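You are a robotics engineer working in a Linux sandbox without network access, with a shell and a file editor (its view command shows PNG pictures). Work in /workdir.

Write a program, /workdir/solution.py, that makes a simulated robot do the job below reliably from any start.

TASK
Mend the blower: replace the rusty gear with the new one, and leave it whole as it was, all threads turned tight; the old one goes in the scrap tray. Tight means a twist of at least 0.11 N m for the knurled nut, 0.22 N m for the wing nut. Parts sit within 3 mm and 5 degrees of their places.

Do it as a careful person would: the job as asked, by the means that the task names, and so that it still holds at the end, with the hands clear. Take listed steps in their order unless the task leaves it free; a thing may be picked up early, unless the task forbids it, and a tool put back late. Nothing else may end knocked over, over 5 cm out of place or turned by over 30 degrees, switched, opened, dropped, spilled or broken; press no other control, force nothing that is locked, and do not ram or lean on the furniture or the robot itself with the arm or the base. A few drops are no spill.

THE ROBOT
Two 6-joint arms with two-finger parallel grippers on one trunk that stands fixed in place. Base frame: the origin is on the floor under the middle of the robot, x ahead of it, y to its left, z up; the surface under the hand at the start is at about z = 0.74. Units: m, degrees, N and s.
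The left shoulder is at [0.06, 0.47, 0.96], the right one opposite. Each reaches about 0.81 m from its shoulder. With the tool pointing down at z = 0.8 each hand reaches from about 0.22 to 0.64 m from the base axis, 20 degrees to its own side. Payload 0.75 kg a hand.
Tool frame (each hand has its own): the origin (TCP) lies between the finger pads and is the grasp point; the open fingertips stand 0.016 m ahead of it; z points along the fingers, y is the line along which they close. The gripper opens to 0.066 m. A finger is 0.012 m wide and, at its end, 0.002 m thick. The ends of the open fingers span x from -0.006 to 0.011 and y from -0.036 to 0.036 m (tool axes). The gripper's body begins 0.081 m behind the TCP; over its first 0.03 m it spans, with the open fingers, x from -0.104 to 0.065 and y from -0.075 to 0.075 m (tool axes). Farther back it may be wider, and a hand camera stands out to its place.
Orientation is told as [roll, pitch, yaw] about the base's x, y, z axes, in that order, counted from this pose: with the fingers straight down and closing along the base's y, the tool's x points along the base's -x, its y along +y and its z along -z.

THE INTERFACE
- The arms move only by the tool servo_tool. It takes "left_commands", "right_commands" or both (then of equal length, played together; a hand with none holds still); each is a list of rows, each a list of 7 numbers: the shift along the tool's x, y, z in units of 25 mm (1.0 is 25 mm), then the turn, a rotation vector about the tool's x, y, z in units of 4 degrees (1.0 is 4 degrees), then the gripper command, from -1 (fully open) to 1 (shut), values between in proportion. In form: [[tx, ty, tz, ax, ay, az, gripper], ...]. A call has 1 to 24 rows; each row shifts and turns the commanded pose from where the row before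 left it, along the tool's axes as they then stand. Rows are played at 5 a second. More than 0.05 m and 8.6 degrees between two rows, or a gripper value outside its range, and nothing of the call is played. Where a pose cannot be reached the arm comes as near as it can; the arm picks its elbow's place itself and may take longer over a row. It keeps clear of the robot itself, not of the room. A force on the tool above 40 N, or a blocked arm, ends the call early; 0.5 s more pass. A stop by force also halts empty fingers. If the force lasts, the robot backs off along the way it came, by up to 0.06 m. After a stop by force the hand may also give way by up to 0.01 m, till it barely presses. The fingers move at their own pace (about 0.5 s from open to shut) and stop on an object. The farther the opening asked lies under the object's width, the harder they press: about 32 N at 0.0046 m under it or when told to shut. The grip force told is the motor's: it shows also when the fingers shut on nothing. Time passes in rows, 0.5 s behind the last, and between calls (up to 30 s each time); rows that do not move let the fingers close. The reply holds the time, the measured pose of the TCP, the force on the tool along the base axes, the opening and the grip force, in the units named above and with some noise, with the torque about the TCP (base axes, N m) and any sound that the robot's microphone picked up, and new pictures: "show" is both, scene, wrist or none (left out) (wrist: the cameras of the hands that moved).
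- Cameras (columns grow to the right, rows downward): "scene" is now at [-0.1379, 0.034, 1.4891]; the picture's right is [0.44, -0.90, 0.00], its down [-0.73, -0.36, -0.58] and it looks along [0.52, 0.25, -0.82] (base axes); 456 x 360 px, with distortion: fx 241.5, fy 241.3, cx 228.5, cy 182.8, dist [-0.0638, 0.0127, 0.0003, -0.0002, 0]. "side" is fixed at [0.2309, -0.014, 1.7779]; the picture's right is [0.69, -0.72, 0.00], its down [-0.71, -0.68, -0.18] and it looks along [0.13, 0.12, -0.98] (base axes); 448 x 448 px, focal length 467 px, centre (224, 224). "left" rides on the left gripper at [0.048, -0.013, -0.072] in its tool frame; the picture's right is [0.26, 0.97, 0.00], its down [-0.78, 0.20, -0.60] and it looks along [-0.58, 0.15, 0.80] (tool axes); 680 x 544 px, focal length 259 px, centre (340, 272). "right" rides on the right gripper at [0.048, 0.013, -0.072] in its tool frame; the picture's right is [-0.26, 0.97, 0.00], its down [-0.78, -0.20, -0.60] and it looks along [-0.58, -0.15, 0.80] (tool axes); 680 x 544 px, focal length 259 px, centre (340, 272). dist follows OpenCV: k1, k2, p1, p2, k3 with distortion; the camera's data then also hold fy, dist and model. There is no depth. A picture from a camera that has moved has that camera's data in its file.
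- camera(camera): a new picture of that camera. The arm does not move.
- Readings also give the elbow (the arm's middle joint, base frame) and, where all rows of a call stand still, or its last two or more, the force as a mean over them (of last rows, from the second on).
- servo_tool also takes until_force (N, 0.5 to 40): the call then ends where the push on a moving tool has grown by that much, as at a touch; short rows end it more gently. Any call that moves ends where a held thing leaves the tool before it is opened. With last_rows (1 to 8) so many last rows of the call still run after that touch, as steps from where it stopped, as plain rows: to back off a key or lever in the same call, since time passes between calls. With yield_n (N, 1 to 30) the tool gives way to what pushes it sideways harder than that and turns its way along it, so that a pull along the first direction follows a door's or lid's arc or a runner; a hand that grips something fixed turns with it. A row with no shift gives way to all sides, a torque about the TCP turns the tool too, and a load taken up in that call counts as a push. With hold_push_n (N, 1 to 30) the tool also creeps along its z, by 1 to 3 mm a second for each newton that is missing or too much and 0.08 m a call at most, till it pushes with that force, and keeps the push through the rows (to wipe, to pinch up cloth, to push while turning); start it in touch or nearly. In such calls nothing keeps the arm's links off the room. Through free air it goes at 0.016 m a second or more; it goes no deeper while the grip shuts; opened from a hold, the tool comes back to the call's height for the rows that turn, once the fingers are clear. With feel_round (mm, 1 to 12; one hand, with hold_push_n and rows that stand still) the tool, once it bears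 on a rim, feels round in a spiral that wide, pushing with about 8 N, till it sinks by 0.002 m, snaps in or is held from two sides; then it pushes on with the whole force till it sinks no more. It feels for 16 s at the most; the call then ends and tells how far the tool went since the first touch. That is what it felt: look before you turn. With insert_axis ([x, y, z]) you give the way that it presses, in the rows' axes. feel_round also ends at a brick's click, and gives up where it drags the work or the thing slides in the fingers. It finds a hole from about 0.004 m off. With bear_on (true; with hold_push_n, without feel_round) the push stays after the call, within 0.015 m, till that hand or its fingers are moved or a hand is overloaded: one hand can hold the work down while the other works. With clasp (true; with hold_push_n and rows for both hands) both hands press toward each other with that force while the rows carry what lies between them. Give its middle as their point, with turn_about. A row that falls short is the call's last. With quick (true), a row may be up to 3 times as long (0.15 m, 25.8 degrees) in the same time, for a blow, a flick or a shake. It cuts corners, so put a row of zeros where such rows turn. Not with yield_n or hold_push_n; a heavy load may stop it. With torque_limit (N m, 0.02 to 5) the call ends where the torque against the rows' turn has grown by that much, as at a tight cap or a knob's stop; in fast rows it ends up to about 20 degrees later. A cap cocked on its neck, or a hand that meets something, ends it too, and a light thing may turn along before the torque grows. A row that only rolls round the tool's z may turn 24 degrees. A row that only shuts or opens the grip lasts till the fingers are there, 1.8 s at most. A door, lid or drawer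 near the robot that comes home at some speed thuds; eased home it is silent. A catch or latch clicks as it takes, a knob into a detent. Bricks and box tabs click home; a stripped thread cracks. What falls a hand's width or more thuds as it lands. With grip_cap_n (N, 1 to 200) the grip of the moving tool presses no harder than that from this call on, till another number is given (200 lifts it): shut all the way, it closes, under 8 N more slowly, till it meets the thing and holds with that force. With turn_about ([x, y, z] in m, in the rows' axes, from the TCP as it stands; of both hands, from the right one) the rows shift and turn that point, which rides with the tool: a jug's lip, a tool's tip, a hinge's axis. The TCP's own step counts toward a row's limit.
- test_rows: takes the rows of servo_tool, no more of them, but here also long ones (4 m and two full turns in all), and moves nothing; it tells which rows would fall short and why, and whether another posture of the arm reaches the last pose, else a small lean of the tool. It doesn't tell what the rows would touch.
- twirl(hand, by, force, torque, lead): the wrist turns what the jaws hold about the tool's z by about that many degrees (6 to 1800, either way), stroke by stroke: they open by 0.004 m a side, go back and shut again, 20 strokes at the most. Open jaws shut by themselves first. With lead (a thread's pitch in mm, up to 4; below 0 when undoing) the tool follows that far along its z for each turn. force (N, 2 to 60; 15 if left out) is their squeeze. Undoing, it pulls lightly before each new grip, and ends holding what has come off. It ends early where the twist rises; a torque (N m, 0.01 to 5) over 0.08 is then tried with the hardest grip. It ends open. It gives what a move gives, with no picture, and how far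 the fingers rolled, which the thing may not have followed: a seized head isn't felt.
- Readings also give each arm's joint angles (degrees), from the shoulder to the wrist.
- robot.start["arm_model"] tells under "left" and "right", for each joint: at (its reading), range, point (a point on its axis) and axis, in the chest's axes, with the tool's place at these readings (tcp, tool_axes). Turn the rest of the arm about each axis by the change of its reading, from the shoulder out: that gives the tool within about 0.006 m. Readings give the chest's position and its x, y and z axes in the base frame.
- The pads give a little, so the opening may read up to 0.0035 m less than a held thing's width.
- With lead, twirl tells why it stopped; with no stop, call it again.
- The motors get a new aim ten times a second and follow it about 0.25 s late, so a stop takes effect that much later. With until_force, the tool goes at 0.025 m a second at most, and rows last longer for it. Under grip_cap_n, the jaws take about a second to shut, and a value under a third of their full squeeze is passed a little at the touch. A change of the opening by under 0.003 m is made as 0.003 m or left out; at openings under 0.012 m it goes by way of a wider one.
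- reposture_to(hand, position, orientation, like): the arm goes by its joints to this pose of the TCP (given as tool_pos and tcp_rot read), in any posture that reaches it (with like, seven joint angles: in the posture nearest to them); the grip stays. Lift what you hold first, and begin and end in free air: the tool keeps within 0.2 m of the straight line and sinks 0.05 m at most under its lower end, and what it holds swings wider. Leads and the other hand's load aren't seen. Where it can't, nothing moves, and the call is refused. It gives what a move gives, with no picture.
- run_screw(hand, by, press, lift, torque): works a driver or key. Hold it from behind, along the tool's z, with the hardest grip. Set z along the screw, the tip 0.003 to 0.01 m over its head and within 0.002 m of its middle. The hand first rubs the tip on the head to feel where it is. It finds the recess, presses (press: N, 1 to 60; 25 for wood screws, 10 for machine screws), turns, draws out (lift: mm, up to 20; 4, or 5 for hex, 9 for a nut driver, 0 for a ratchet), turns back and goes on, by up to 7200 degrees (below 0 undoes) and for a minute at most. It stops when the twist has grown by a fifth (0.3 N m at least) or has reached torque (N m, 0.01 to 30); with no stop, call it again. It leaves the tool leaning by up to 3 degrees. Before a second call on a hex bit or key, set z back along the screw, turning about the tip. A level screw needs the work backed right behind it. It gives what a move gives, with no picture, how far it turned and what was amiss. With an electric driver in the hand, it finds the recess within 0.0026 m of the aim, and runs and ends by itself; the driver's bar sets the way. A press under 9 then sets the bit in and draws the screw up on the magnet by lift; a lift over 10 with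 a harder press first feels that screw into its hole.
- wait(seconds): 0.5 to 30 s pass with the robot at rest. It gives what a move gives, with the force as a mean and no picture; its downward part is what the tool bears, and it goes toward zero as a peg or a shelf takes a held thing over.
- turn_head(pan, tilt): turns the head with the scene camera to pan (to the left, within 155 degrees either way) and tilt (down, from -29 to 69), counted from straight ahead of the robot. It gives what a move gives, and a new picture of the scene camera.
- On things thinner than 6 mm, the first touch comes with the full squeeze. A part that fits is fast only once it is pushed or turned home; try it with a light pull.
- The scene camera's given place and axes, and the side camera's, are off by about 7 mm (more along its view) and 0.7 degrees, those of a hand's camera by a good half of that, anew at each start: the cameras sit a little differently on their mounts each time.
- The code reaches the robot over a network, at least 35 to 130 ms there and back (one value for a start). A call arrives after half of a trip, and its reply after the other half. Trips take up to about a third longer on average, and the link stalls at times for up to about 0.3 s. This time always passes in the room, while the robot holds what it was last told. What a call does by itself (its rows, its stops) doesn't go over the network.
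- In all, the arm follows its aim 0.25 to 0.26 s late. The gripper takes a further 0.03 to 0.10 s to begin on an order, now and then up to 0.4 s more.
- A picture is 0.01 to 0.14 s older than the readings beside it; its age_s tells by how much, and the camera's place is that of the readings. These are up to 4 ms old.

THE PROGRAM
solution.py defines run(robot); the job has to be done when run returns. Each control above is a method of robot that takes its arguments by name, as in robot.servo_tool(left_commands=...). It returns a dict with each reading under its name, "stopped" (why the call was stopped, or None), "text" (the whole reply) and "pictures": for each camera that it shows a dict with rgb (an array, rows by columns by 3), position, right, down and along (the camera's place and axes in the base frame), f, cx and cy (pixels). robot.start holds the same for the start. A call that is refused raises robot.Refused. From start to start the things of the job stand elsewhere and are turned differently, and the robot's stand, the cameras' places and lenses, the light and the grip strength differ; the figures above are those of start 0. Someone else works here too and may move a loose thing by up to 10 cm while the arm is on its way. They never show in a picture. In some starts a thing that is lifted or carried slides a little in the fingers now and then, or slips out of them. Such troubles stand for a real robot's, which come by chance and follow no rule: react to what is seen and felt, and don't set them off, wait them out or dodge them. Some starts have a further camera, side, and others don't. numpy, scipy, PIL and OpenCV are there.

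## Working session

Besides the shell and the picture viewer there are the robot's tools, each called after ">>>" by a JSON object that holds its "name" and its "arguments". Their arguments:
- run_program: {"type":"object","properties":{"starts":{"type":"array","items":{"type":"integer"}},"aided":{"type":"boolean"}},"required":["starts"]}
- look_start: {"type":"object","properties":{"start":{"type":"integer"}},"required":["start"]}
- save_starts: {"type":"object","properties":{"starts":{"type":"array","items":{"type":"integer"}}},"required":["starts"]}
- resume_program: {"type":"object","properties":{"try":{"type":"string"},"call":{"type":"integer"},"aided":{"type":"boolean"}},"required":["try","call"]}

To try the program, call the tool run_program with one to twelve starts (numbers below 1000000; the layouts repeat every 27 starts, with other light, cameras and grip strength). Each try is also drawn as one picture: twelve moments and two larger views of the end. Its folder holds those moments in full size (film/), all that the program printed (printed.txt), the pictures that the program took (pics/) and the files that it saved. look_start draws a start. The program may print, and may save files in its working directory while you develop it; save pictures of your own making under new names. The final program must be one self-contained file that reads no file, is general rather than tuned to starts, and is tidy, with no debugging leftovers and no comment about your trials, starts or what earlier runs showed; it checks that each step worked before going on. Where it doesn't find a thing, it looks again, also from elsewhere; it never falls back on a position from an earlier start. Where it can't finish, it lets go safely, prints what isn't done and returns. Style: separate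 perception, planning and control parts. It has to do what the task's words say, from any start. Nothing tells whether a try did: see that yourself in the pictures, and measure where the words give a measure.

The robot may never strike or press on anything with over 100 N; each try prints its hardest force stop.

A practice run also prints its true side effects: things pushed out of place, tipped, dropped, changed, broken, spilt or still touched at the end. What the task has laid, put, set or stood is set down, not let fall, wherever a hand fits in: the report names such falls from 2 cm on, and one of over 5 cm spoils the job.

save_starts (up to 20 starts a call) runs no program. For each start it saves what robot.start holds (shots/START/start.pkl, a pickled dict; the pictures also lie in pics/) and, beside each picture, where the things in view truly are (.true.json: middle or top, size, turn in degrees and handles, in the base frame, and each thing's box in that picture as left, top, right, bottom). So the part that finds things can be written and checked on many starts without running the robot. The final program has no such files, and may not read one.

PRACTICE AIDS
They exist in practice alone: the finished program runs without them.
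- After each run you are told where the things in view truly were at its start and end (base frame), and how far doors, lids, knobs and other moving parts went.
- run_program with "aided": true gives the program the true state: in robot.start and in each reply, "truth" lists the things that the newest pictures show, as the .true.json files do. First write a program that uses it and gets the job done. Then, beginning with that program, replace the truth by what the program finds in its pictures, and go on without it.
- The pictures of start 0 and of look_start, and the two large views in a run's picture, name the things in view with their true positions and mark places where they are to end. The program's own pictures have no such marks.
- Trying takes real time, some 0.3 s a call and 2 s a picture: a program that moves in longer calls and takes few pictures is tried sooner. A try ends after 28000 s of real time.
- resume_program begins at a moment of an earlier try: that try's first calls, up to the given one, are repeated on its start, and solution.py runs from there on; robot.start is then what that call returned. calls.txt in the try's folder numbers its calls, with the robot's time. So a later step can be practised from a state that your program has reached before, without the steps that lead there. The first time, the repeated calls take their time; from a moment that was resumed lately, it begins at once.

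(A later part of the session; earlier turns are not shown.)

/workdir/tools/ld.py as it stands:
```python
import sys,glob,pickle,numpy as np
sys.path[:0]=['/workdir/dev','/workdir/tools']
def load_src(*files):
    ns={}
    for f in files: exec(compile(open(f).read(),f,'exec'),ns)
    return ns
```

```bash
cd /workdir; sed -n '/SAVED d_crank/,$p' runs/057_start2/trace.txt | sed -n '/unscrew inner/,$p' | cut -c1-200 | grep -vE "housing doubt" | sed -n '1,140p' | tail -100
```

```text
 unscrew inner wing nut [call 286 t 450]
   #48 inner wing nut sup 0.88 len 432 col 0.79 d [-0.2  0.  -0.4] [-0.  -0.1 -0. ] at [-86.2   0.   93.6] yaw -0.0 tilt 0.1
   #49 inner wing nut sup 0.82 len 358 col 0.81 d [-0.1 -0.  -0.3] [ 0.  -0.  -0.7] at [-86.1  -0.   93.4] yaw -0.7 tilt 0.1
    settle True n=1 miss [-0.3 -0.3  0.4  0. ] tool [-86.3   0.3 119.2] sw -54 lean 0.0 op 25.7 push 1.2 Tz -0.05
  unwound 187 tool [-87.7  -0.6 119.4] sw 169 lean 0.4 op 25.7 push -3.9 Tz -0.02 z 94.3
   #50 inner wing nut sup 0.88 len 424 col 0.82 d [ 0.1  0.  -0.3] [ -0.    0.  -10.8] at [-86.1  -0.   94. ] yaw 175.8 tilt 0.0
    settle True n=1 miss [-0.2  0.5  1.1 -0.1] tool [-85.5   0.2 119. ] sw -47 lean 0.2 op 25.7 push 1.5 Tz -0.02
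  unwound 367 tool [-86.3  -0.3 119.3] sw 169 lean 0.1 op 25.7 push -3.7 Tz 0.01 z 94.8
   #51 inner wing nut sup 0.90 len 413 col 0.80 d [-0.1  0.1 -0.1] [-0.  -0.  -9.2] at [-86.1   0.1  94.7] yaw -2.5 tilt 0.0
    settle True n=1 miss [-0.   0.2 -0.3  0.1] tool [-85.8   0.  121. ] sw -48 lean 0.1 op 25.7 push 1.1 Tz 0.02
  unwound 546 tool [-87.4  -1.4 121.3] sw 169 lean 0.7 op 25.7 push -3.3 Tz -0.04 z 95.4
   #52 inner wing nut sup 0.85 len 419 col 0.80 d [ 0.   0.1 -0.2] [  0.    0.  -13.1] at [-86.1  -0.1  95.2] yaw 173.4 tilt 0.0
    settle True n=1 miss [-0.3  0.1 -0.2  0. ] tool [-85.9   0.3 121.5] sw -47 lean 0.0 op 25.7 push 2.1 Tz -0.05
  unwound 727 tool [-86.9  -0.1 121.4] sw 169 lean 0.4 op 25.7 push -3.2 Tz -0.04 z 96.0
   #53 inner wing nut sup 0.86 len 400 col 0.82 d [-0.1 -0.1 -0.1] [-0. -0. -9.] at [-86.1  -0.1  95.8] yaw -2.3 tilt 0.0
    settle True n=1 miss [ 0.5 -0.1  0.9 -0.1] tool [-86.1  -0.5 121. ] sw -47 lean 0.2 op 25.7 push 1.0 Tz 0.04
  unwound 907 tool [-86.8  -1.7 121.3] sw 169 lean 0.3 op 26.0 push -4.0 Tz -0.03 z 96.5
   #54 inner wing nut sup 0.84 len 420 col 0.81 d [ 0.   0.  -0.1] [  0.   -0.  -14.8] at [-86.   -0.   96.4] yaw 172.0 tilt 0.0
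   #55 inner wing nut sup 0.86 len 386 col 0.78 d [ 0.   0.  -0.1] [-0.   0.  -0.4] at [-86.   -0.   96.4] yaw 171.6 tilt 0.0
    settle True n=1 miss [-0.2  0.1 -0.1  0. ] tool [-85.9   0.2 122.6] sw -62 lean 0.1 op 25.7 push 0.9 Tz -0.02
  unwound 1086 tool [-87.2  -0.3 122.7] sw 169 lean 0.6 op 25.7 push -3.2 Tz -0.07 z 97.1
   #56 inner wing nut sup 0.84 len 406 col 0.82 d [-0.   0.  -0.1] [ -0.1   0.  -11. ] at [-86.   0.  97.] yaw -4.7 tilt 0.1
    settle True n=1 miss [ 0.2 -0.2 -1.   0. ] tool [-86.2  -0.2 124.1] sw -48 lean 0.2 op 25.7 push 1.5 Tz 0.02
  unwound 1267 tool [-87.2  -0.5 124.7] sw 169 lean 0.6 op 26.0 push -3.2 Tz -0.05 z 97.7
   #57 inner wing nut sup 0.85 len 413 col 0.80 d [ 0.   0.  -0.1] [  0.1  -0.  -11.9] at [-86.   -0.   97.6] yaw 174.7 tilt 0.1
    settle True n=1 miss [-0.3  0.9 -0.5  0. ] tool [-85.1   0.3 124.2] sw -47 lean 0.1 op 25.7 push 1.5 Tz 0.00
  unwound 1446 tool [-86.   -0.7 125.5] sw 169 lean 0.5 op 25.7 push -3.2 Tz -0.08 z 98.3
   #58 inner wing nut sup 0.90 len 429 col 0.81 d [ 0. -0. -0.] [-0.   0.  -9.9] at [-86.   -0.   98.3] yaw -3.6 tilt 0.0
    settle True n=1 miss [ 0.   0.1 -0.1  0. ] tool [-85.9  -0.  124.5] sw -47 lean 0.1 op 25.7 push 1.2 Tz 0.02
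  unwound 1626 tool [-86.9  -0.9 124.8] sw 169 lean 0.5 op 25.7 push -4.6 Tz -0.05 z 99.0
   #59 inner wing nut sup 0.82 len 401 col 0.81 d [-0.   0.1 -0. ] [ -0.   -0.  -12.3] at [-86.   -0.1  99. ] yaw 174.2 tilt 0.0
    settle True n=1 miss [-0.3  0.2  0.   0. ] tool [-85.8   0.3 125. ] sw -47 lean 0.3 op 25.7 push 0.9 Tz 0.03
  unwound 1806 tool [-87.    0.1 126.2] sw 169 lean 0.7 op 25.7 push -4.2 Tz -0.06 z 99.6
   #60 inner wing nut sup 0.91 len 414 col 0.79 d [-0.1 -0.  -0.1] [-0.1  0.  -8.4] at [-86.1  -0.   99.5] yaw -2.3 tilt 0.1
   #61 inner wing nut sup 0.85 len 403 col 0.80 d [-0.   0.1 -0. ] [-0.   0.  -0.6] at [-86.    0.1  99.5] yaw -2.9 tilt 0.0
    lower True n=6 miss [-0.1  0.1  0.3 -0.1] tool [-85.9   0.1 118.8] sw -56 lean 0.2 op 29.7 push 0.6 Tz -0.06
    settle True n=0 miss [-0.1  0.1  0.3 -0. ] tool [-85.9   0.1 118.8] sw -56 lean 0.2 op 29.7 push 0.6 Tz -0.06
    grip 17.5 sq 27.1
  unwound 2022 tool [-86.7   0.1 120.2] sw 169 lean 0.6 op 17.3 push 1.2 Tz -0.13 z 100.3
   #62 inner wing nut sup 0.85 len 381 col 0.82 d [-0.  -0.1 -0.1] [ 0.1 -0.  -1.1] at [-86.1   0.1 100.3] yaw -139.3 tilt 0.1
    lower True n=7 miss [ 0.1 -0.   1.8 -0.2] tool [-86.   -0.1 118. ] sw -11 lean 0.3 op 30.2 push 0.9 Tz 0.03
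    settle True n=4 miss [ 0.6 -0.4  0.4 -0. ] tool [-86.4  -0.6 119.4] sw -11 lean 0.4 op 30.2 push -7.3 Tz 0.02
    grip 17.5 sq 26.5
  unwound 2201 tool [-86.3  -0.3 120.6] sw 169 lean 0.5 op 17.3 push -1.5 Tz 0.02 z 100.9
    lift True tool [-85.5  -0.6 129.4] sw 169 lean 0.5 op 17.3 push -9.7 Tz -0.02
   #63 inner wing nut (held) sup 0.87 len 384 col 0.76 d [-1.3 -0.2 -0. ] [-0.2 -0.3 -1.1] at [-86.   -1.2 109.7] yaw 40.4 tilt 0.3
   [426] stopped in row 4 (left hand): the held thing left the tool; the commanded pose is now the measured one []
Trouble: the left arm was stopped on its way.
SAVED t03 call 426 t 624.8
 recover [call 426 t 625]
    grip 0.0 sq 20.3
Trouble: the inner wing nut slipped out of the fingers.
 find_fallen inner wing nut [call 429 t 628]
   #64 inner wing nut sup 0.84 len 346 col 0.80 d [-0.1  0.  -0.4] [ 0.  -0.2 -2. ] at [-86.1  -0.  100.6] yaw 38.3 tilt 0.2
 unscrew inner wing nut [call 432 t 631]
   #65 inner wing nut sup 0.85 len 419 col 0.81 d [0.1 0.1 0.1] [-0.   0.  -0.3] at [-86.1   0.2 100.7] yaw 38.0 tilt 0.2
   #66 inner wing nut sup 0.82 len 361 col 0.81 d [0.1 0.1 0.2] [-0.   0.1 -0.1] at [-86.    0.1 100.8] yaw 37.9 tilt 0.1
    lower True n=6 miss [ 0.1  0.3 -0.3 -0.1] tool [-85.7  -0.1 120.5] sw -15 lean 0.6 op 30.0 push 0.9 Tz -0.04
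    settle True n=0 miss [ 0.1  0.3 -0.3  0. ] tool [-85.7  -0.1 120.5] sw -15 lean 0.6 op 30.0 push 0.9 Tz -0.04
    grip 17.5 sq 27.0
   [449] stopped in row 5 (left hand): the arm was blocked (hand on something outside); the commanded pose is now the m []
  unwound 2258 tool [-87.5  -3.5 122.1] sw 42 lean 1.6 op 26.0 push 4.0 Tz -0.76 z 100.9
    lift True tool [-88.7  -5.3 130.7] sw 42 lean 1.3 op 16.0 push -8.6 Tz 0.04
    grip 16.0 sq 26.7
Trouble: the inner wing nut slipped out of the fingers.
RESULT inner not got
```

```bash
cd /workdir; cat tools/v.py; sed -n '/RESULT inner not got/,$p' runs/057_start2/trace.txt | cut -c1-200 | head -30; python tools/v.py 057_start2 63 64 65 66 67 raw
```

```text
# v.py run idx[:part] ... [sc=..] [cols=..] [raw] : overlays on logged views (new log format)
import sys,pickle,glob,numpy as np,cv2
sys.path.insert(0,'/workdir/tools')
from ld import load_src; from draw import overlay; from zoom import sheet
def NS(): return load_src(*sorted(glob.glob('/workdir/src/*.py')))
def load(run):
    return pickle.load(open(sorted(glob.glob(f'/workdir/runs/{run}*'))[0]+'/log.pkl','rb'))
def picture(ns,e):
    f,c=e['lens']; return ns['Picture'](dict(rgb=cv2.imdecode(e['png'],-1),f=f[0],fy=f[1],cx=c[0]+.5,cy=c[1]+.5,right=[1,0,0],down=[0,1,0],along=[0,0,1],position=[0,0,0]))
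def bodies(ns,e,P=None):
    P=P or ns['job_parts'](); B={'housing':(ns['HOUSING'],e['housing'])}
    for k,f in e['parts'].items(): B[k]=(P[k].shapes[k in e.get('tipped',[])],f)
    return B,[(ns['FINGER_SCREENS'][s],e['tool']@ns['pose']((0,s*e['opening']/2,0))) for s in(-1,1)]
if __name__=='__main__':
    ns=NS(); L=load(sys.argv[1]); a=sys.argv[2:]; kw=dict(x.split('=') for x in a if '=' in x); ims=[]; P=ns['job_parts']()
    for x in a:
        if not x.lstrip('-')[0].isdigit(): continue
        i,*only=x.split(':'); e=L[int(i)]; pic=picture(ns,e); B,F=bodies(ns,e,P)
        it=[(s,f,[b for j,b in B.items() if j!=k]+F) for k,(s,f) in B.items() if not only or any(k.startswith(o) for o in only)]
        box=(0,0,680,544)
        if only:
            Q=np.vstack([pic.project(ns['apply'](f,s.corners)) for s,f,o in it]); m=int(kw.get('m',15)); l,t=np.clip(Q.min(0)-m,0,500).astype(int); r,b=np.clip(Q.max(0)+m,[l+30,t+30],[680,544]).astype(int); box=(l,t,r,b)
        im=overlay(ns,pic,[] if 'raw' in a else it,box,int(kw.get('sc',480))); cv2.putText(im,x,(3,14),0,0.5,(255,255,0),1); ims.append(im)
    sheet(ims,int(kw.get('cols',4)),'/workdir/out/a.png')
RESULT inner not gotTraceback (most recent call last):
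  File "/workdir/tools/v.py", line 18, in <module>
    i,*only=x.split(':'); e=L[int(i)]; pic=picture(ns,e); B,F=bodies(ns,e,P)
                            ~^^^^^^^^
IndexError: list index out of range
```

View /workdir/out/a.png

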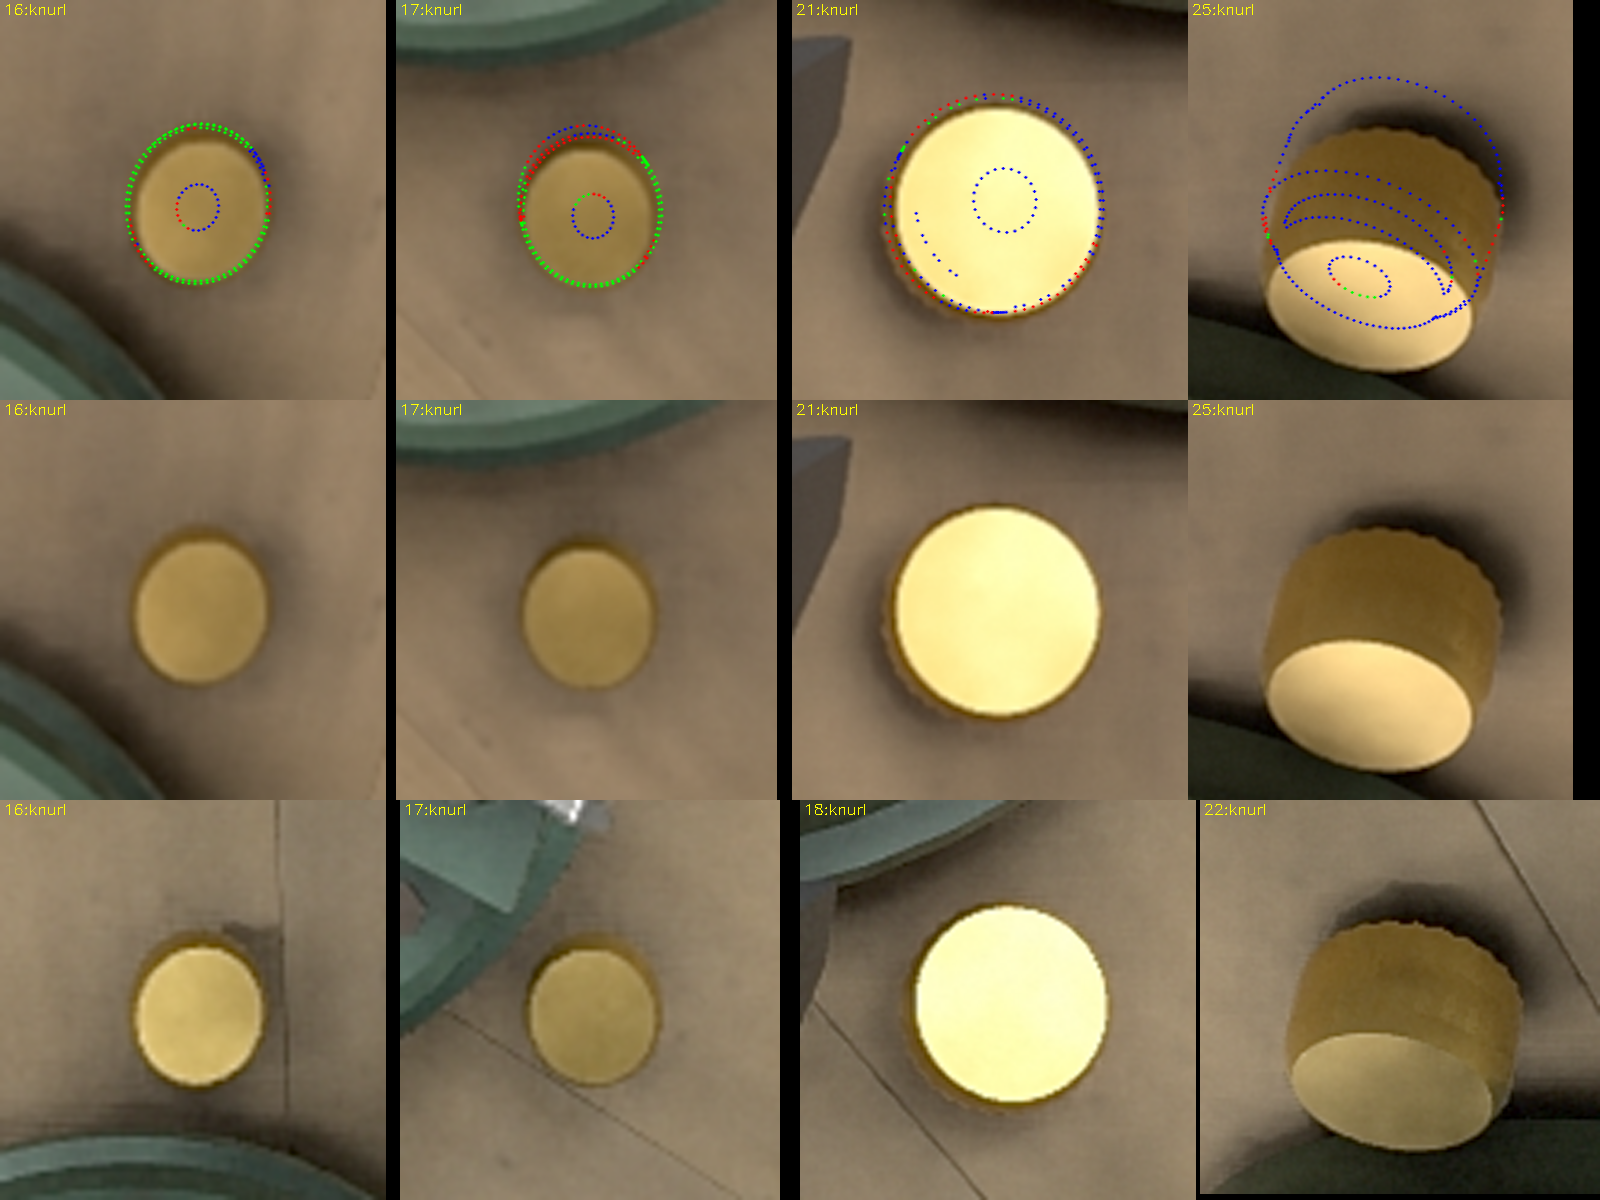

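```bash
cd /workdir; python tools/v.py 057_start2 62 63 64 65 66 raw sc=520 cols=3; ls runs/057_start2 runs/057_start2/film; sed -n '/^449/,+1p' runs/057_start2/calls.txt | cut -c1-400
```

```text
runs/057_start2:
calls.txt
d_crank.state
d_knurl.state
film
film.png
log.pkl
pics
plays.pkl
printed.txt
s00.state
solution.py
t01.state
t02.state
t03.state
trace.txt

runs/057_start2/film:
00_0s.png
01_38s.png
02_62s.png
03_96s.png
04_123s.png
05_158s.png
06_200s.png
07_256s.png
08_321s.png
09_448s.png
10_556s.png
11_656s.png
449 651.2 s servo_tool
450 652.1 s servo_tool
```

View /workdir/out/a.png

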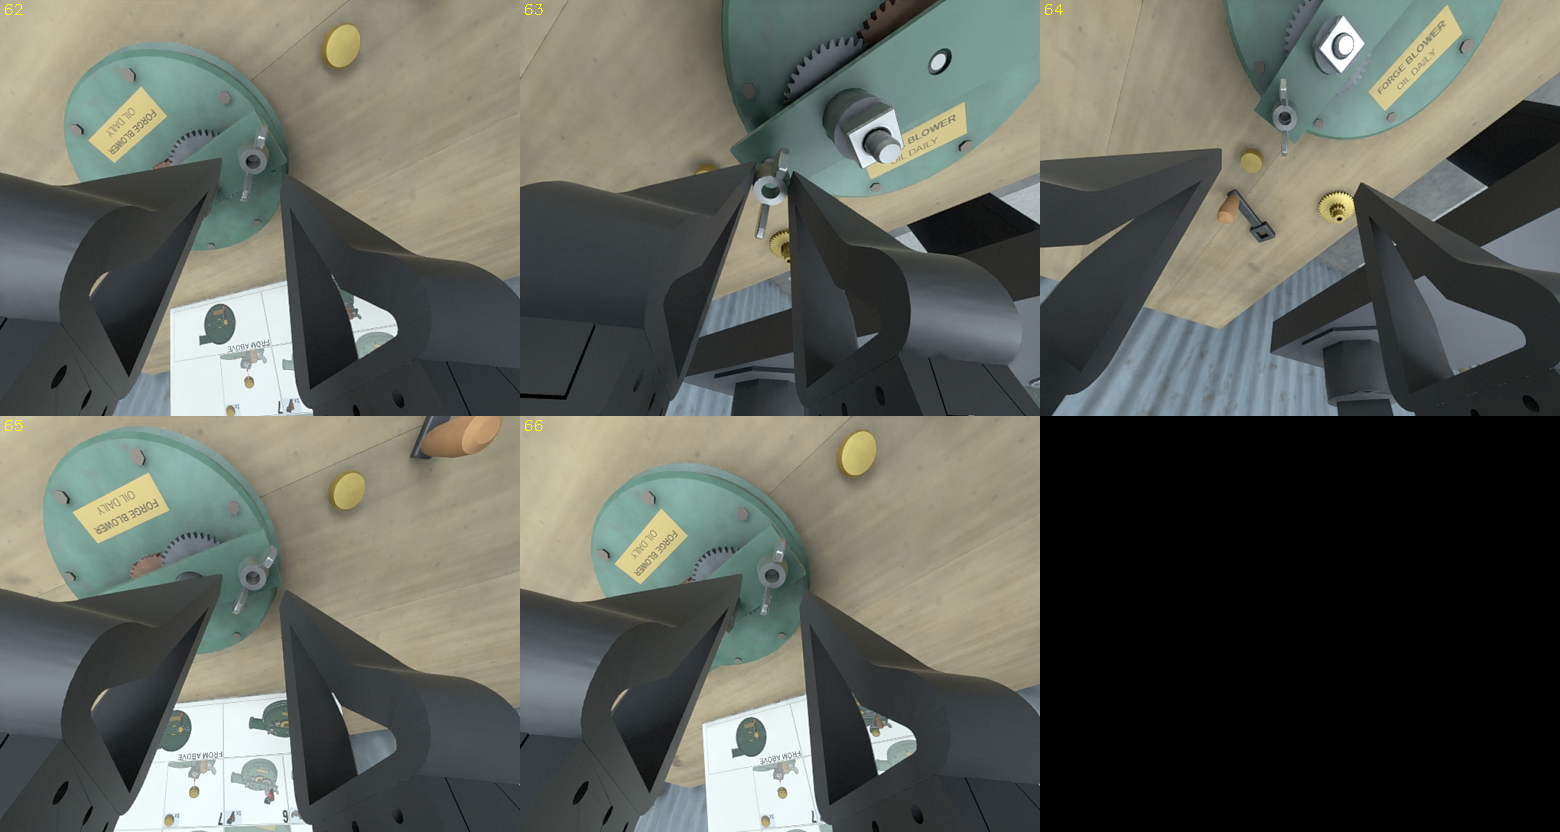

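```bash
cd /workdir; sed -n '/unscrew outer/,$p' runs/057_start7/trace.txt | cut -c1-200 | grep -vE "housing doubt (1|0)" | tail -62; echo; echo =====; sed -n '/unscrew outer/,$p' runs/057_start0/trace.txt | cut -c1-200 | grep -vE "housing doubt" | tail -42
```

```text
   #51 outer wing nut sup 0.79 len 376 col 0.79 d [ 0.1  0.  -0.3] [-0.   0.  -9.4] at [70.  -0.1 95.4] yaw -93.7 tilt 0.0
    settle True n=0 miss [-0.1 -0.3 -2.4  0. ] tool [ 69.7   0.1 123.9] sw -46 lean 2.1 op 26.0 push 0.5 Tz 0.01
  unwound 816 tool [ 70.5  -1.4 123.5] sw 169 lean 1.6 op 26.2 push -2.8 Tz -0.06 z 96.2
   #52 outer wing nut sup 0.81 len 381 col 0.79 d [-0.1 -0.  -0.2] [ -0.   -0.  -11.1] at [70.  -0.1 96. ] yaw 84.5 tilt 0.0
    settle True n=0 miss [ 0.2 -1.1 -2.7 -0. ] tool [ 68.9  -0.2 124.8] sw -47 lean 2.1 op 26.0 push 1.2 Tz 0.00
  unwound 996 tool [ 68.5  -1.7 125.1] sw 169 lean 1.9 op 26.2 push -4.1 Tz -0.03 z 96.8
   #53 outer wing nut sup 0.79 len 371 col 0.80 d [ 0.  -0.  -0.1] [-0.  -0.  -3.6] at [70.  -0.  96.7] yaw -88.0 tilt 0.0
    settle True n=0 miss [ 0.7 -1.   0.   0. ] tool [ 69.1  -0.8 122.7] sw -47 lean 1.9 op 26.0 push 1.0 Tz -0.01
  unwound 1176 tool [ 70.1  -2.4 119.2] sw 169 lean 1.2 op 26.2 push -4.1 Tz -0.04 z 97.4
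   #54 outer wing nut sup 0.79 len 369 col 0.78 d [-0.   0.1 -0.1] [ -0.   -0.  -10.9] at [69.9 -0.  97.3] yaw 84.9 tilt 0.0
    settle True n=2 miss [ 0.3  0.   1.3 -0. ] tool [ 70.1  -0.3 122. ] sw -46 lean 2.0 op 26.0 push -7.5 Tz -0.03
  unwound 1356 tool [ 68.7  -1.4 123.3] sw 169 lean 2.1 op 26.0 push -4.3 Tz -0.02 z 98.0
   #55 outer wing nut sup 0.81 len 358 col 0.81 d [ 0. -0. -0.] [ 0. -0. -4.] at [70. -0. 98.] yaw -88.3 tilt 0.0
    settle True n=0 miss [ 0.5  0.2 -1.3  0. ] tool [ 70.3  -0.5 125.3] sw -46 lean 2.0 op 26.0 push 1.7 Tz -0.04
  unwound 1536 tool [ 70.6  -1.7 125.6] sw 169 lean 1.8 op 26.2 push -2.0 Tz -0.03 z 98.6
   #56 outer wing nut sup 0.78 len 371 col 0.78 d [-0.  -0.  -0.2] [ -0.    0.  -12.4] at [70.  -0.  98.4] yaw 83.3 tilt 0.0
    settle True n=4 miss [-1.5 -0.  -0.3 -0.1] tool [ 69.9   1.5 124.9] sw -46 lean 2.2 op 26.0 push -0.0 Tz 0.02
  unwound 1715 tool [ 70.4   0.1 124.9] sw 169 lean 1.8 op 26.2 push -1.9 Tz -0.05 z 99.2
   #57 outer wing nut sup 0.78 len 380 col 0.80 d [ 0.1  0.1 -0.2] [ -0.   0. -10.] at [70.1 -0.1 98.9] yaw -94.6 tilt 0.0
   #58 outer wing nut sup 0.75 len 349 col 0.80 d [ 0.1  0.1 -0.1] [-0.   0.   0.5] at [70.1 -0.1 98.9] yaw -94.1 tilt 0.0
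    lower True n=5 miss [ 1.   0.4  1.1 -0. ] tool [ 70.5  -0.9 117.4] sw -57 lean 1.9 op 29.9 push 0.3 Tz -0.03
    settle True n=5 miss [-0.4 -0.5  0.4 -0. ] tool [ 69.5   0.4 118.1] sw -57 lean 1.8 op 29.9 push 0.5 Tz 0.01
    grip 17.6 sq 27.9
  unwound 1932 tool [ 70.9  -2.3 118.5] sw 169 lean 1.2 op 17.6 push -2.8 Tz 0.03 z 99.8
   #59 outer wing nut sup 0.83 len 398 col 0.81 d [0.2 0.  0.2] [-0.   0.  -0.2] at [ 69.9   0.1 100. ] yaw 131.3 tilt 0.1
    lower True n=5 miss [ 0.3  0.4 -0.3  0.1] tool [ 70.4  -0.3 119.7] sw -11 lean 1.9 op 29.7 push 0.9 Tz -0.06
    settle True n=0 miss [ 0.3  0.4 -0.3  0. ] tool [ 70.4  -0.3 119.7] sw -11 lean 1.9 op 29.7 push 0.9 Tz -0.06
    grip 17.4 sq 28.0
  unwound 2111 tool [ 70.6  -1.3 123.4] sw 169 lean 1.8 op 16.1 push 1.2 Tz -0.07 z 100.5
   [432] stopped in row 1 (right hand): the held thing left the tool; the commanded pose is now the measured one []
    lift False tool [ 71.1   1.2 134.7] sw 169 lean 2.3 op 0.0 push -0.6 Tz 0.01
   [433] stopped in row 1 (right hand): the held thing left the tool; the commanded pose is now the measured one []
    grip 0.0 sq 21.7
Trouble: the outer wing nut slipped out of the fingers.
SAVED t04 call 433 t 623.6
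 recover [call 433 t 624]
 find_fallen outer wing nut [call 436 t 627]
   #60 outer wing nut sup 0.89 len 576 col 0.85 d [ 0.2 -0.2  0.3] [-0.7  0.7  8.3] at [ 70.   -0.3 101.3] yaw -40.9 tilt 1.0
 unscrew outer wing nut [call 439 t 630]
   #61 outer wing nut sup 0.82 len 380 col 0.82 d [-0.1  0.  -0.2] [ 0.  -0.1  0.3] at [ 70.   -0.2 101.2] yaw -40.6 tilt 0.9
   #62 outer wing nut sup 0.84 len 400 col 0.81 d [-0.1 -0.1 -0.2] [ 0.  -0.   0.3] at [ 69.9   0.  101. ] yaw -40.3 tilt 0.0
    lower True n=4 miss [0.6 0.3 0.3 0. ] tool [ 70.3  -0.6 120.4] sw -3 lean 1.7 op 29.9 push 0.0 Tz -0.05
    settle True n=0 miss [0.6 0.3 0.3 0. ] tool [ 70.3  -0.6 120.4] sw -3 lean 1.7 op 29.9 push 0.0 Tz -0.05
    grip 16.9 sq 27.8
  unwound 2284 tool [ 71.1  -1.5 122.3] sw 169 lean 1.4 op 16.1 push -1.3 Tz 0.02 z 101.7
    lift True tool [ 71.2  -1.5 132.1] sw 169 lean 1.7 op 16.1 push -9.5 Tz -0.03
   #63 outer wing nut (held) REJECTED sup 0.47 len 222 col 0.31 d [-0.1  0.  -0.7] [ 0.  -0.8 -0.6] at [ 69.8  -0.2 110.8] yaw 131.2 tilt 1.1
   #63 outer wing nut (held) REJECTED sup 0.53 len 240 col 0.25 d [ 1.3  0.  -0. ] [ 0.5 -6.7 -0.7] at [ 68.9   0.9 111.6] yaw 131.2 tilt 7.1
   #64 outer wing nut sup 0.77 len 418 col 0.80 d [-0.1 -0.  -0.5] [ -0.    0.  -11.2] at [ 70.1  -0.1 101.2] yaw 120.6 tilt 0.0
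   #65 outer wing nut sup 0.80 len 387 col 0.80 d [ 0.   0.1 -0.3] [-0.1  0.   0.4] at [ 69.9  -0.  101.2] yaw 121.0 tilt 0.1
    lower True n=6 miss [-1.2 -1.3  2.  -0. ] tool [ 68.6   1.1 118.9] sw -22 lean 2.1 op 30.1 push -0.6 Tz -0.03
    settle True n=7 miss [-0.2  0.3  0.6 -0.1] tool [ 70.3   0.2 120.3] sw -21 lean 1.8 op 30.1 push -0.7 Tz 0.04
    grip 17.2 sq 28.0
   [488] stopped in row 5 (right hand): the arm was blocked (hand on something outside); the commanded pose is now the  []
  unwound 2335 tool [ 73.8   7.3 126.2] sw 40 lean 2.1 op 15.4 push -2.2 Tz -0.11 z 101.5
    lift True tool [ 69.6   3.3 135. ] sw 40 lean 3.1 op 15.0 push -7.9 Tz -0.01
   #66 outer wing nut (held) REJECTED sup 0.11 len 47 col 0.14 d [0.6 0.1 0.3] [-0.1  0.4  0. ] at [ 64.7   3.5 110.9] yaw -177.3 tilt 0.8
   #66 outer wing nut (held) REJECTED sup 0.37 len 162 col 0.40 d [-6.6 -0.  -1.7] [-0.1  2.4 -0.3] at [ 71.9   4.  109. ] yaw -177.7 tilt 1.7
   #67 housing doubt 3 sup 0.01 len 8 [-1.2  0.7  0.2] [0.  0.1 0.2] cpu 0.1
   #67 outer wing nut REJECTED sup 0.09 len 36 col 0.16 d [ 0.  -0.  -0.1] [ 0.   0.  53.1] at [ 70.    0.  101.5] yaw -124.4 tilt 0.0
Trouble: the outer wing nut is not on its thread.
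RESULT outer not got

=====
Trouble: the outer wing nut slipped out of the fingers.
SAVED t04 call 565 t 860.7
 recover [call 565 t 861]
 find_fallen outer wing nut [call 567 t 864]
   #81 outer wing nut REJECTED sup 0.04 len 18 col 0.07 d [-0.   0.   6.1] [  0.4  -0.6 -14.6] at [ 69.9  -0.  107.1] yaw -0.9 tilt 0.7
 find outer wing nut [call 570 t 866]
   #82 search outer wing nut True 0.49 [644.76 255.92] cpu 6.1
   #84 recognise outer wing nut False score 0.9 tilt 116 at [651. 257. 763.] true: off [-128.  -85.   34.] tilt 114 cpu 7
   #85 search outer wing nut True 0.47 [652.19   1.09] cpu 5.5
   #87 recognise outer wing nut False score 0.1 tilt 15 at [657.  34. 754.] true: off [-134.  138.   43.] tilt 114 cpu 3
   #88 search outer wing nut True 0.48 [642.26 316.51] cpu 5.8
   #90 recognise outer wing nut False score 1.3 tilt 97 at [655. 312. 757.] true: off [-132. -140.   40.] tilt 114 cpu 8
   #91 search outer wing nut True 0.44 [224.29 298.01] cpu 9.3
   #93 recognise outer wing nut False score 0.3 tilt 101 at [217. 288. 773.] true: off [243. 169. -21.] tilt 0 cpu 9
   #94 search outer wing nut True 0.46 [217.26  -9.2 ] cpu 9.1
   #96 recognise outer wing nut False score 0.5 tilt 139 at [215. -31. 722.] true: off [308. 203.  75.] tilt 114 cpu 9
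   #97 search outer wing nut True 0.47 [641.32 194.54] cpu 10.9
   #99 recognise outer wing nut False score 0.7 tilt 13 at [654. 201. 751.] true: off [-131.  -29.   46.] tilt 114 cpu 8
   #100 search outer wing nut True 0.45 [639.   230.24] cpu 10.8
   #102 recognise outer wing nut False score 0.9 tilt 135 at [644. 234. 766.] true: off [-121.  -62.   31.] tilt 114 cpu 8
   #103 search outer wing nut True 0.43 [214.92 473.99] cpu 10.3
   #105 recognise outer wing nut False score 0.7 tilt 122 at [227. 455. 761.] true: off [233.   2.  -9.] tilt 0 cpu 6
 calibrate [call 657 t 1155]
 find outer wing nut [call 667 t 1174]
   #111 search outer wing nut True 0.49 [658.31 -10.95] cpu 6.3
   #113 recognise outer wing nut False score 0.1 tilt 142 at [660.   5. 748.] true: off [-137.  167.   49.] tilt 114 cpu 4
   #114 search outer wing nut True 0.47 [650.34 223.97] cpu 6.3
   #116 recognise outer wing nut False score 0.0 tilt 0 at [628. 200. 748.] true: off [-105.  -28.   49.] tilt 114 cpu 1
   #117 search outer wing nut True 0.45 [651.89  53.26] cpu 6.1
   #119 recognise outer wing nut False score 0.0 tilt 0 at [641.  27. 748.] true: off [-118.  145.   49.] tilt 114 cpu 1
   #120 search outer wing nut True 0.45 [ 224.29 -275.54] cpu 6.3
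   #122 recognise outer wing nut False score 0.7 tilt 19 at [ 214. -294.  761.] true: off [309. 466.  36.] tilt 114 cpu 7
   #123 search outer wing nut True 0.42 [223.68  47.72] cpu 8.5
   #125 recognise outer wing nut False score 1.0 tilt 138 at [225.  50. 715.] true: off [298. 122.  82.] tilt 114 cpu 7
   #126 search outer wing nut True 0.51 [ 368.42 -502.  ] cpu 7.9
   #128 recognise outer wing nut False score 0.4 tilt 18 at [ 365. -513.  766.] true: off [158. 685.  31.] tilt 114 cpu 7
   #129 search outer wing nut True 0.44 [ 223.96 -432.49] cpu 8.3
   #131 recognise outer wing nut False score 0.9 tilt 118 at [ 220. -456.  750.] true: off [303. 628.  47.] tilt 114 cpu 8
   #132 search outer wing nut True 0.55 [ 386.53 -519.08] cpu 9.8
   #134 recognise outer wing nut False score 0.3 tilt 17 at [ 378. -526.  760.] true: off [145. 698.  37.] tilt 114 cpu 8
Trouble: the outer wing nut was not found.
RESULT outer not got
```

```bash
cd /workdir; python tools/v.py 057_start7 59:outer 60:outer 62:outer 63:outer 64:outer 66:outer sc=400 m=40 cols=3; cp out/a.png out/b.png;  python tools/v.py 057_start7 59:outer 60:outer 62:outer 63:outer 64:outer 66:outer sc=400 m=40 cols=3 raw; python -c "
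import cv2,numpy as np
a=cv2.imread('out/a.png');b=cv2.imread('out/b.png');cv2.imwrite('out/a.png',np.vstack([b,a]))"; grep -l "arm was blocked" runs/0[45]*/trace.txt; cat src/15_parts.py
```

```text
runs/057_start2/trace.txt
runs/057_start7/trace.txt


TABLE_TOP = 740.0
POST_X, GEAR_X, FAN_X, STUD_XS, BRIDGE_X = -40.0, 0.5, 39.5, (-86.0, 70.0), -8.0
HANDLE_TOP, POST_TOP, SQUARE_TOP, HUB_TOP, STUD_TOP, PIN_TOP = 178.0, 140.2, 129.6, 118.0, 104.0, 93.0
HOUSING_TOP, WHEEL_HEIGHT, THREAD_PITCH = 50.0, 67.6, 1.25


def finger_outline(opening, length=1.0):
    """The tapering ends of both fingers in the tool's frame; length is the share of the taper to model."""
    shape = Shape()
    for side in (-1, 1):
        mirror, apart = np.array([1, side, 1]), np.array([0, opening / 2, 0])
        tip = (at_height(rectangle(-2.0, 7.9, 0.0, 1.9), FINGERTIP) + apart) * mirror
        root = (np.array([[-19.7, 4.8, -35], [18.4, 5.9, -35], [18.4, 23.4, -35], [-19.7, 23.4, -35]]) + apart) * mirror
        root = tip + (root - tip) * length
        rest = [(x, y, z) for x, z in ((24, -38), (24, -64), (-30, -64), (-21, -38)) for y in (5, 28)]
        shape.solid(np.vstack([tip, root]), 'finger')
        shape.solid(np.vstack([root, (rest + apart) * mirror]), 'unknown')
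        shape.loop(tip, 1.0)
        for start, end in zip(tip[::2], root[::2]):
            shape.line(start, start + 0.8 * (end - start), 1.0)
    return shape


def finger_screen(side):
    """What one finger hides, with a small margin, from its inner face outward."""
    shape, mirror = Shape(), np.array([1, side, 1])
    waist = [(-21, 4.3, -35), (19, 5.2, -35), (19.5, 24.5, -35), (-21, 24.5, -35)]
    root = [(x, y, z) for x, z in ((24, -45), (24, -56), (19.5, -62), (19.5, -80), (-30, -60), (-30, -80))
            for y in (5.5, 27)]
    shape.solid(np.vstack([at_height(rectangle(-2.4, 8.3, -0.2, 2.2), FINGERTIP + 0.3), waist]) * mirror, 'unknown')
    shape.solid(np.vstack([waist, root]) * mirror, 'unknown')
    return shape


def housing_shape():
    shape = Shape()
    shape.lathe([(97, 0), (101, 4), (101, 22), (106, 22), (106, 28), (101, 28), (101, 46), (97, 50)], 'green')
    for centre in ring(88, 8, start=22):
        shape.prism(ring(4.6, 6, centre, 30), 50, 53, 'bolt')
    shape.prism(rectangle(-35, 35, -72, -48), 50, 50.3, 'label')
    shape.solid([(x, 60 + y, 26 + z) for x in (40, 146) for y, z in ring(25, 12)], 'green')
    for x in STUD_XS:
        shape.lathe([(8, 50), (8, 86)], 'iron', (x, 0))
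    for x, top in [(POST_X, POST_TOP), (GEAR_X, PIN_TOP), (FAN_X, PIN_TOP)] + [(x, STUD_TOP) for x in STUD_XS]:
        shape.lathe([(4, 50), (4, top - 1), (3, top)], 'mirror', (x, 0), False)
        shape.hole(3, top, (x, 0), 'steel')
    shape.lathe([(8.5, 50), (8.5, 62)], 'unknown', (POST_X, 0), False)
    shape.lathe([(14, 52), (14, 60)], 'unknown', (FAN_X, 0), False)
    return shape


def gear_shape(material, tipped):
    shape = Shape()
    shape.cog(36, 0, 8, material, tipped)
    shape.lathe([(12, 8), (12, 18)], 'unknown', edges=False)
    shape.lathe([(7.8, 18), (7.8, 33)], material)
    shape.hole(4.3, 33)
    return shape


def wheel_shape(tipped):
    shape = Shape()
    shape.cog(40, 0, 8, 'iron', tipped)
    shape.lathe([(12, 8), (12, 56)], 'iron')
    shape.prism(rectangle(-7.85, 7.85, -7.85, 7.85), 56, WHEEL_HEIGHT, 'steel')
    shape.hole(4.7, WHEEL_HEIGHT)
    return shape


def bridge_shape(tipped):
    shape = Shape()
    shape.prism(rectangle(-92, 92, -19, 19), 0, 8, 'green')
    for x in (POST_X, GEAR_X, FAN_X, *STUD_XS):
        for z in (8, 0.05)[:1 + tipped]:
            shape.hole(12.55 if x == POST_X else 4.55, z, (x - BRIDGE_X, 0))
    return shape


def wing_nut_shape(tipped):
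    shape, sides = Shape(), 'steel' if tipped else 'mirror'
    shape.lathe([(9.4, 0), (7.85, 11.7)], sides)
    shape.hole(7.85, 11.7, material='steel')
    shape.hole(4.35, 11.7)
    ear = np.array([(7.5, 11.2), (13, 22.6), (17.7, 24.2), (21.8, 21.5), (22.4, 16.4), (17.8, 8), (8, 2)])
    for side in (-1, 1):
        faces = np.array([[(side * x, y, z) for x, z in ear] for y in (-1.8, 1.8)])
        shape.solid(faces.reshape(-1, 3), sides)
        shape.solid(faces[:, :5].reshape(-1, 3) * (1, 0.97, 1) + (0, 0, 0.1), 'steel')
        for face in faces:
            for start, end in zip(face, face[1:]):
                shape.line(start, end)
    return shape


def crank_shape(tipped):
    shape = Shape()
    shape.prism(rectangle(-15.8, 15.8, -15.8, 15.8), 0, 11.6, 'iron')
    for z in (11.5, -0.05)[:1 + tipped]:
        shape.prism(rectangle(-8.9, 8.9, -8.9, 8.9), z, z + 0.15, 'hole')
    shape.prism(rectangle(15.8, 88, -7.5, 7.5), 0, 7.8, 'iron')
    shape.lathe([(7.8, 8), (11.5, 38), (10.5, 54), (6, 58)], 'handle', (78.5, 0))
    return shape


def knurled_nut_shape(tipped):
    shape = Shape()
    foot = [(11.7, 0), (11.7, 3), (14.4, 3)] if tipped else [(13.6, 0)]
    shape.lathe(foot + [(15, 3.4), (15, 13), (13.3, 17)], 'brass')
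    if tipped:
        shape.hole(4.3, 0.05)
    return shape


def tray_shape(_):
    shape = Shape()
    shape.prism(rectangle(-70, 70, -50, 50), 0, TRAY_FLOOR, 'red')
    for wall in ((-70, -67, -50, 50), (67, 70, -50, 50), (-70, 70, -50, -47), (-70, 70, 47, 50)):
        shape.prism(rectangle(*wall), TRAY_FLOOR, 28, 'red', edges=False)
    shape.loop(at_height(rectangle(-70, 70, -50, 50), 28), 2.5)
    return shape


def backdrop_shape():
    shape = Shape()
    shape.prism(rectangle(-600, 600, -600, 600), 200, 210, 'hole', edges=False)
    return shape


FINGERTIP, FULL_OPENING, TRAY_FLOOR = 16.0, 66.0, 4.0
FINGER_SCREENS = {side: finger_screen(side) for side in (-1, 1)}
HOUSING, BACKDROP = housing_shape(), backdrop_shape()
```

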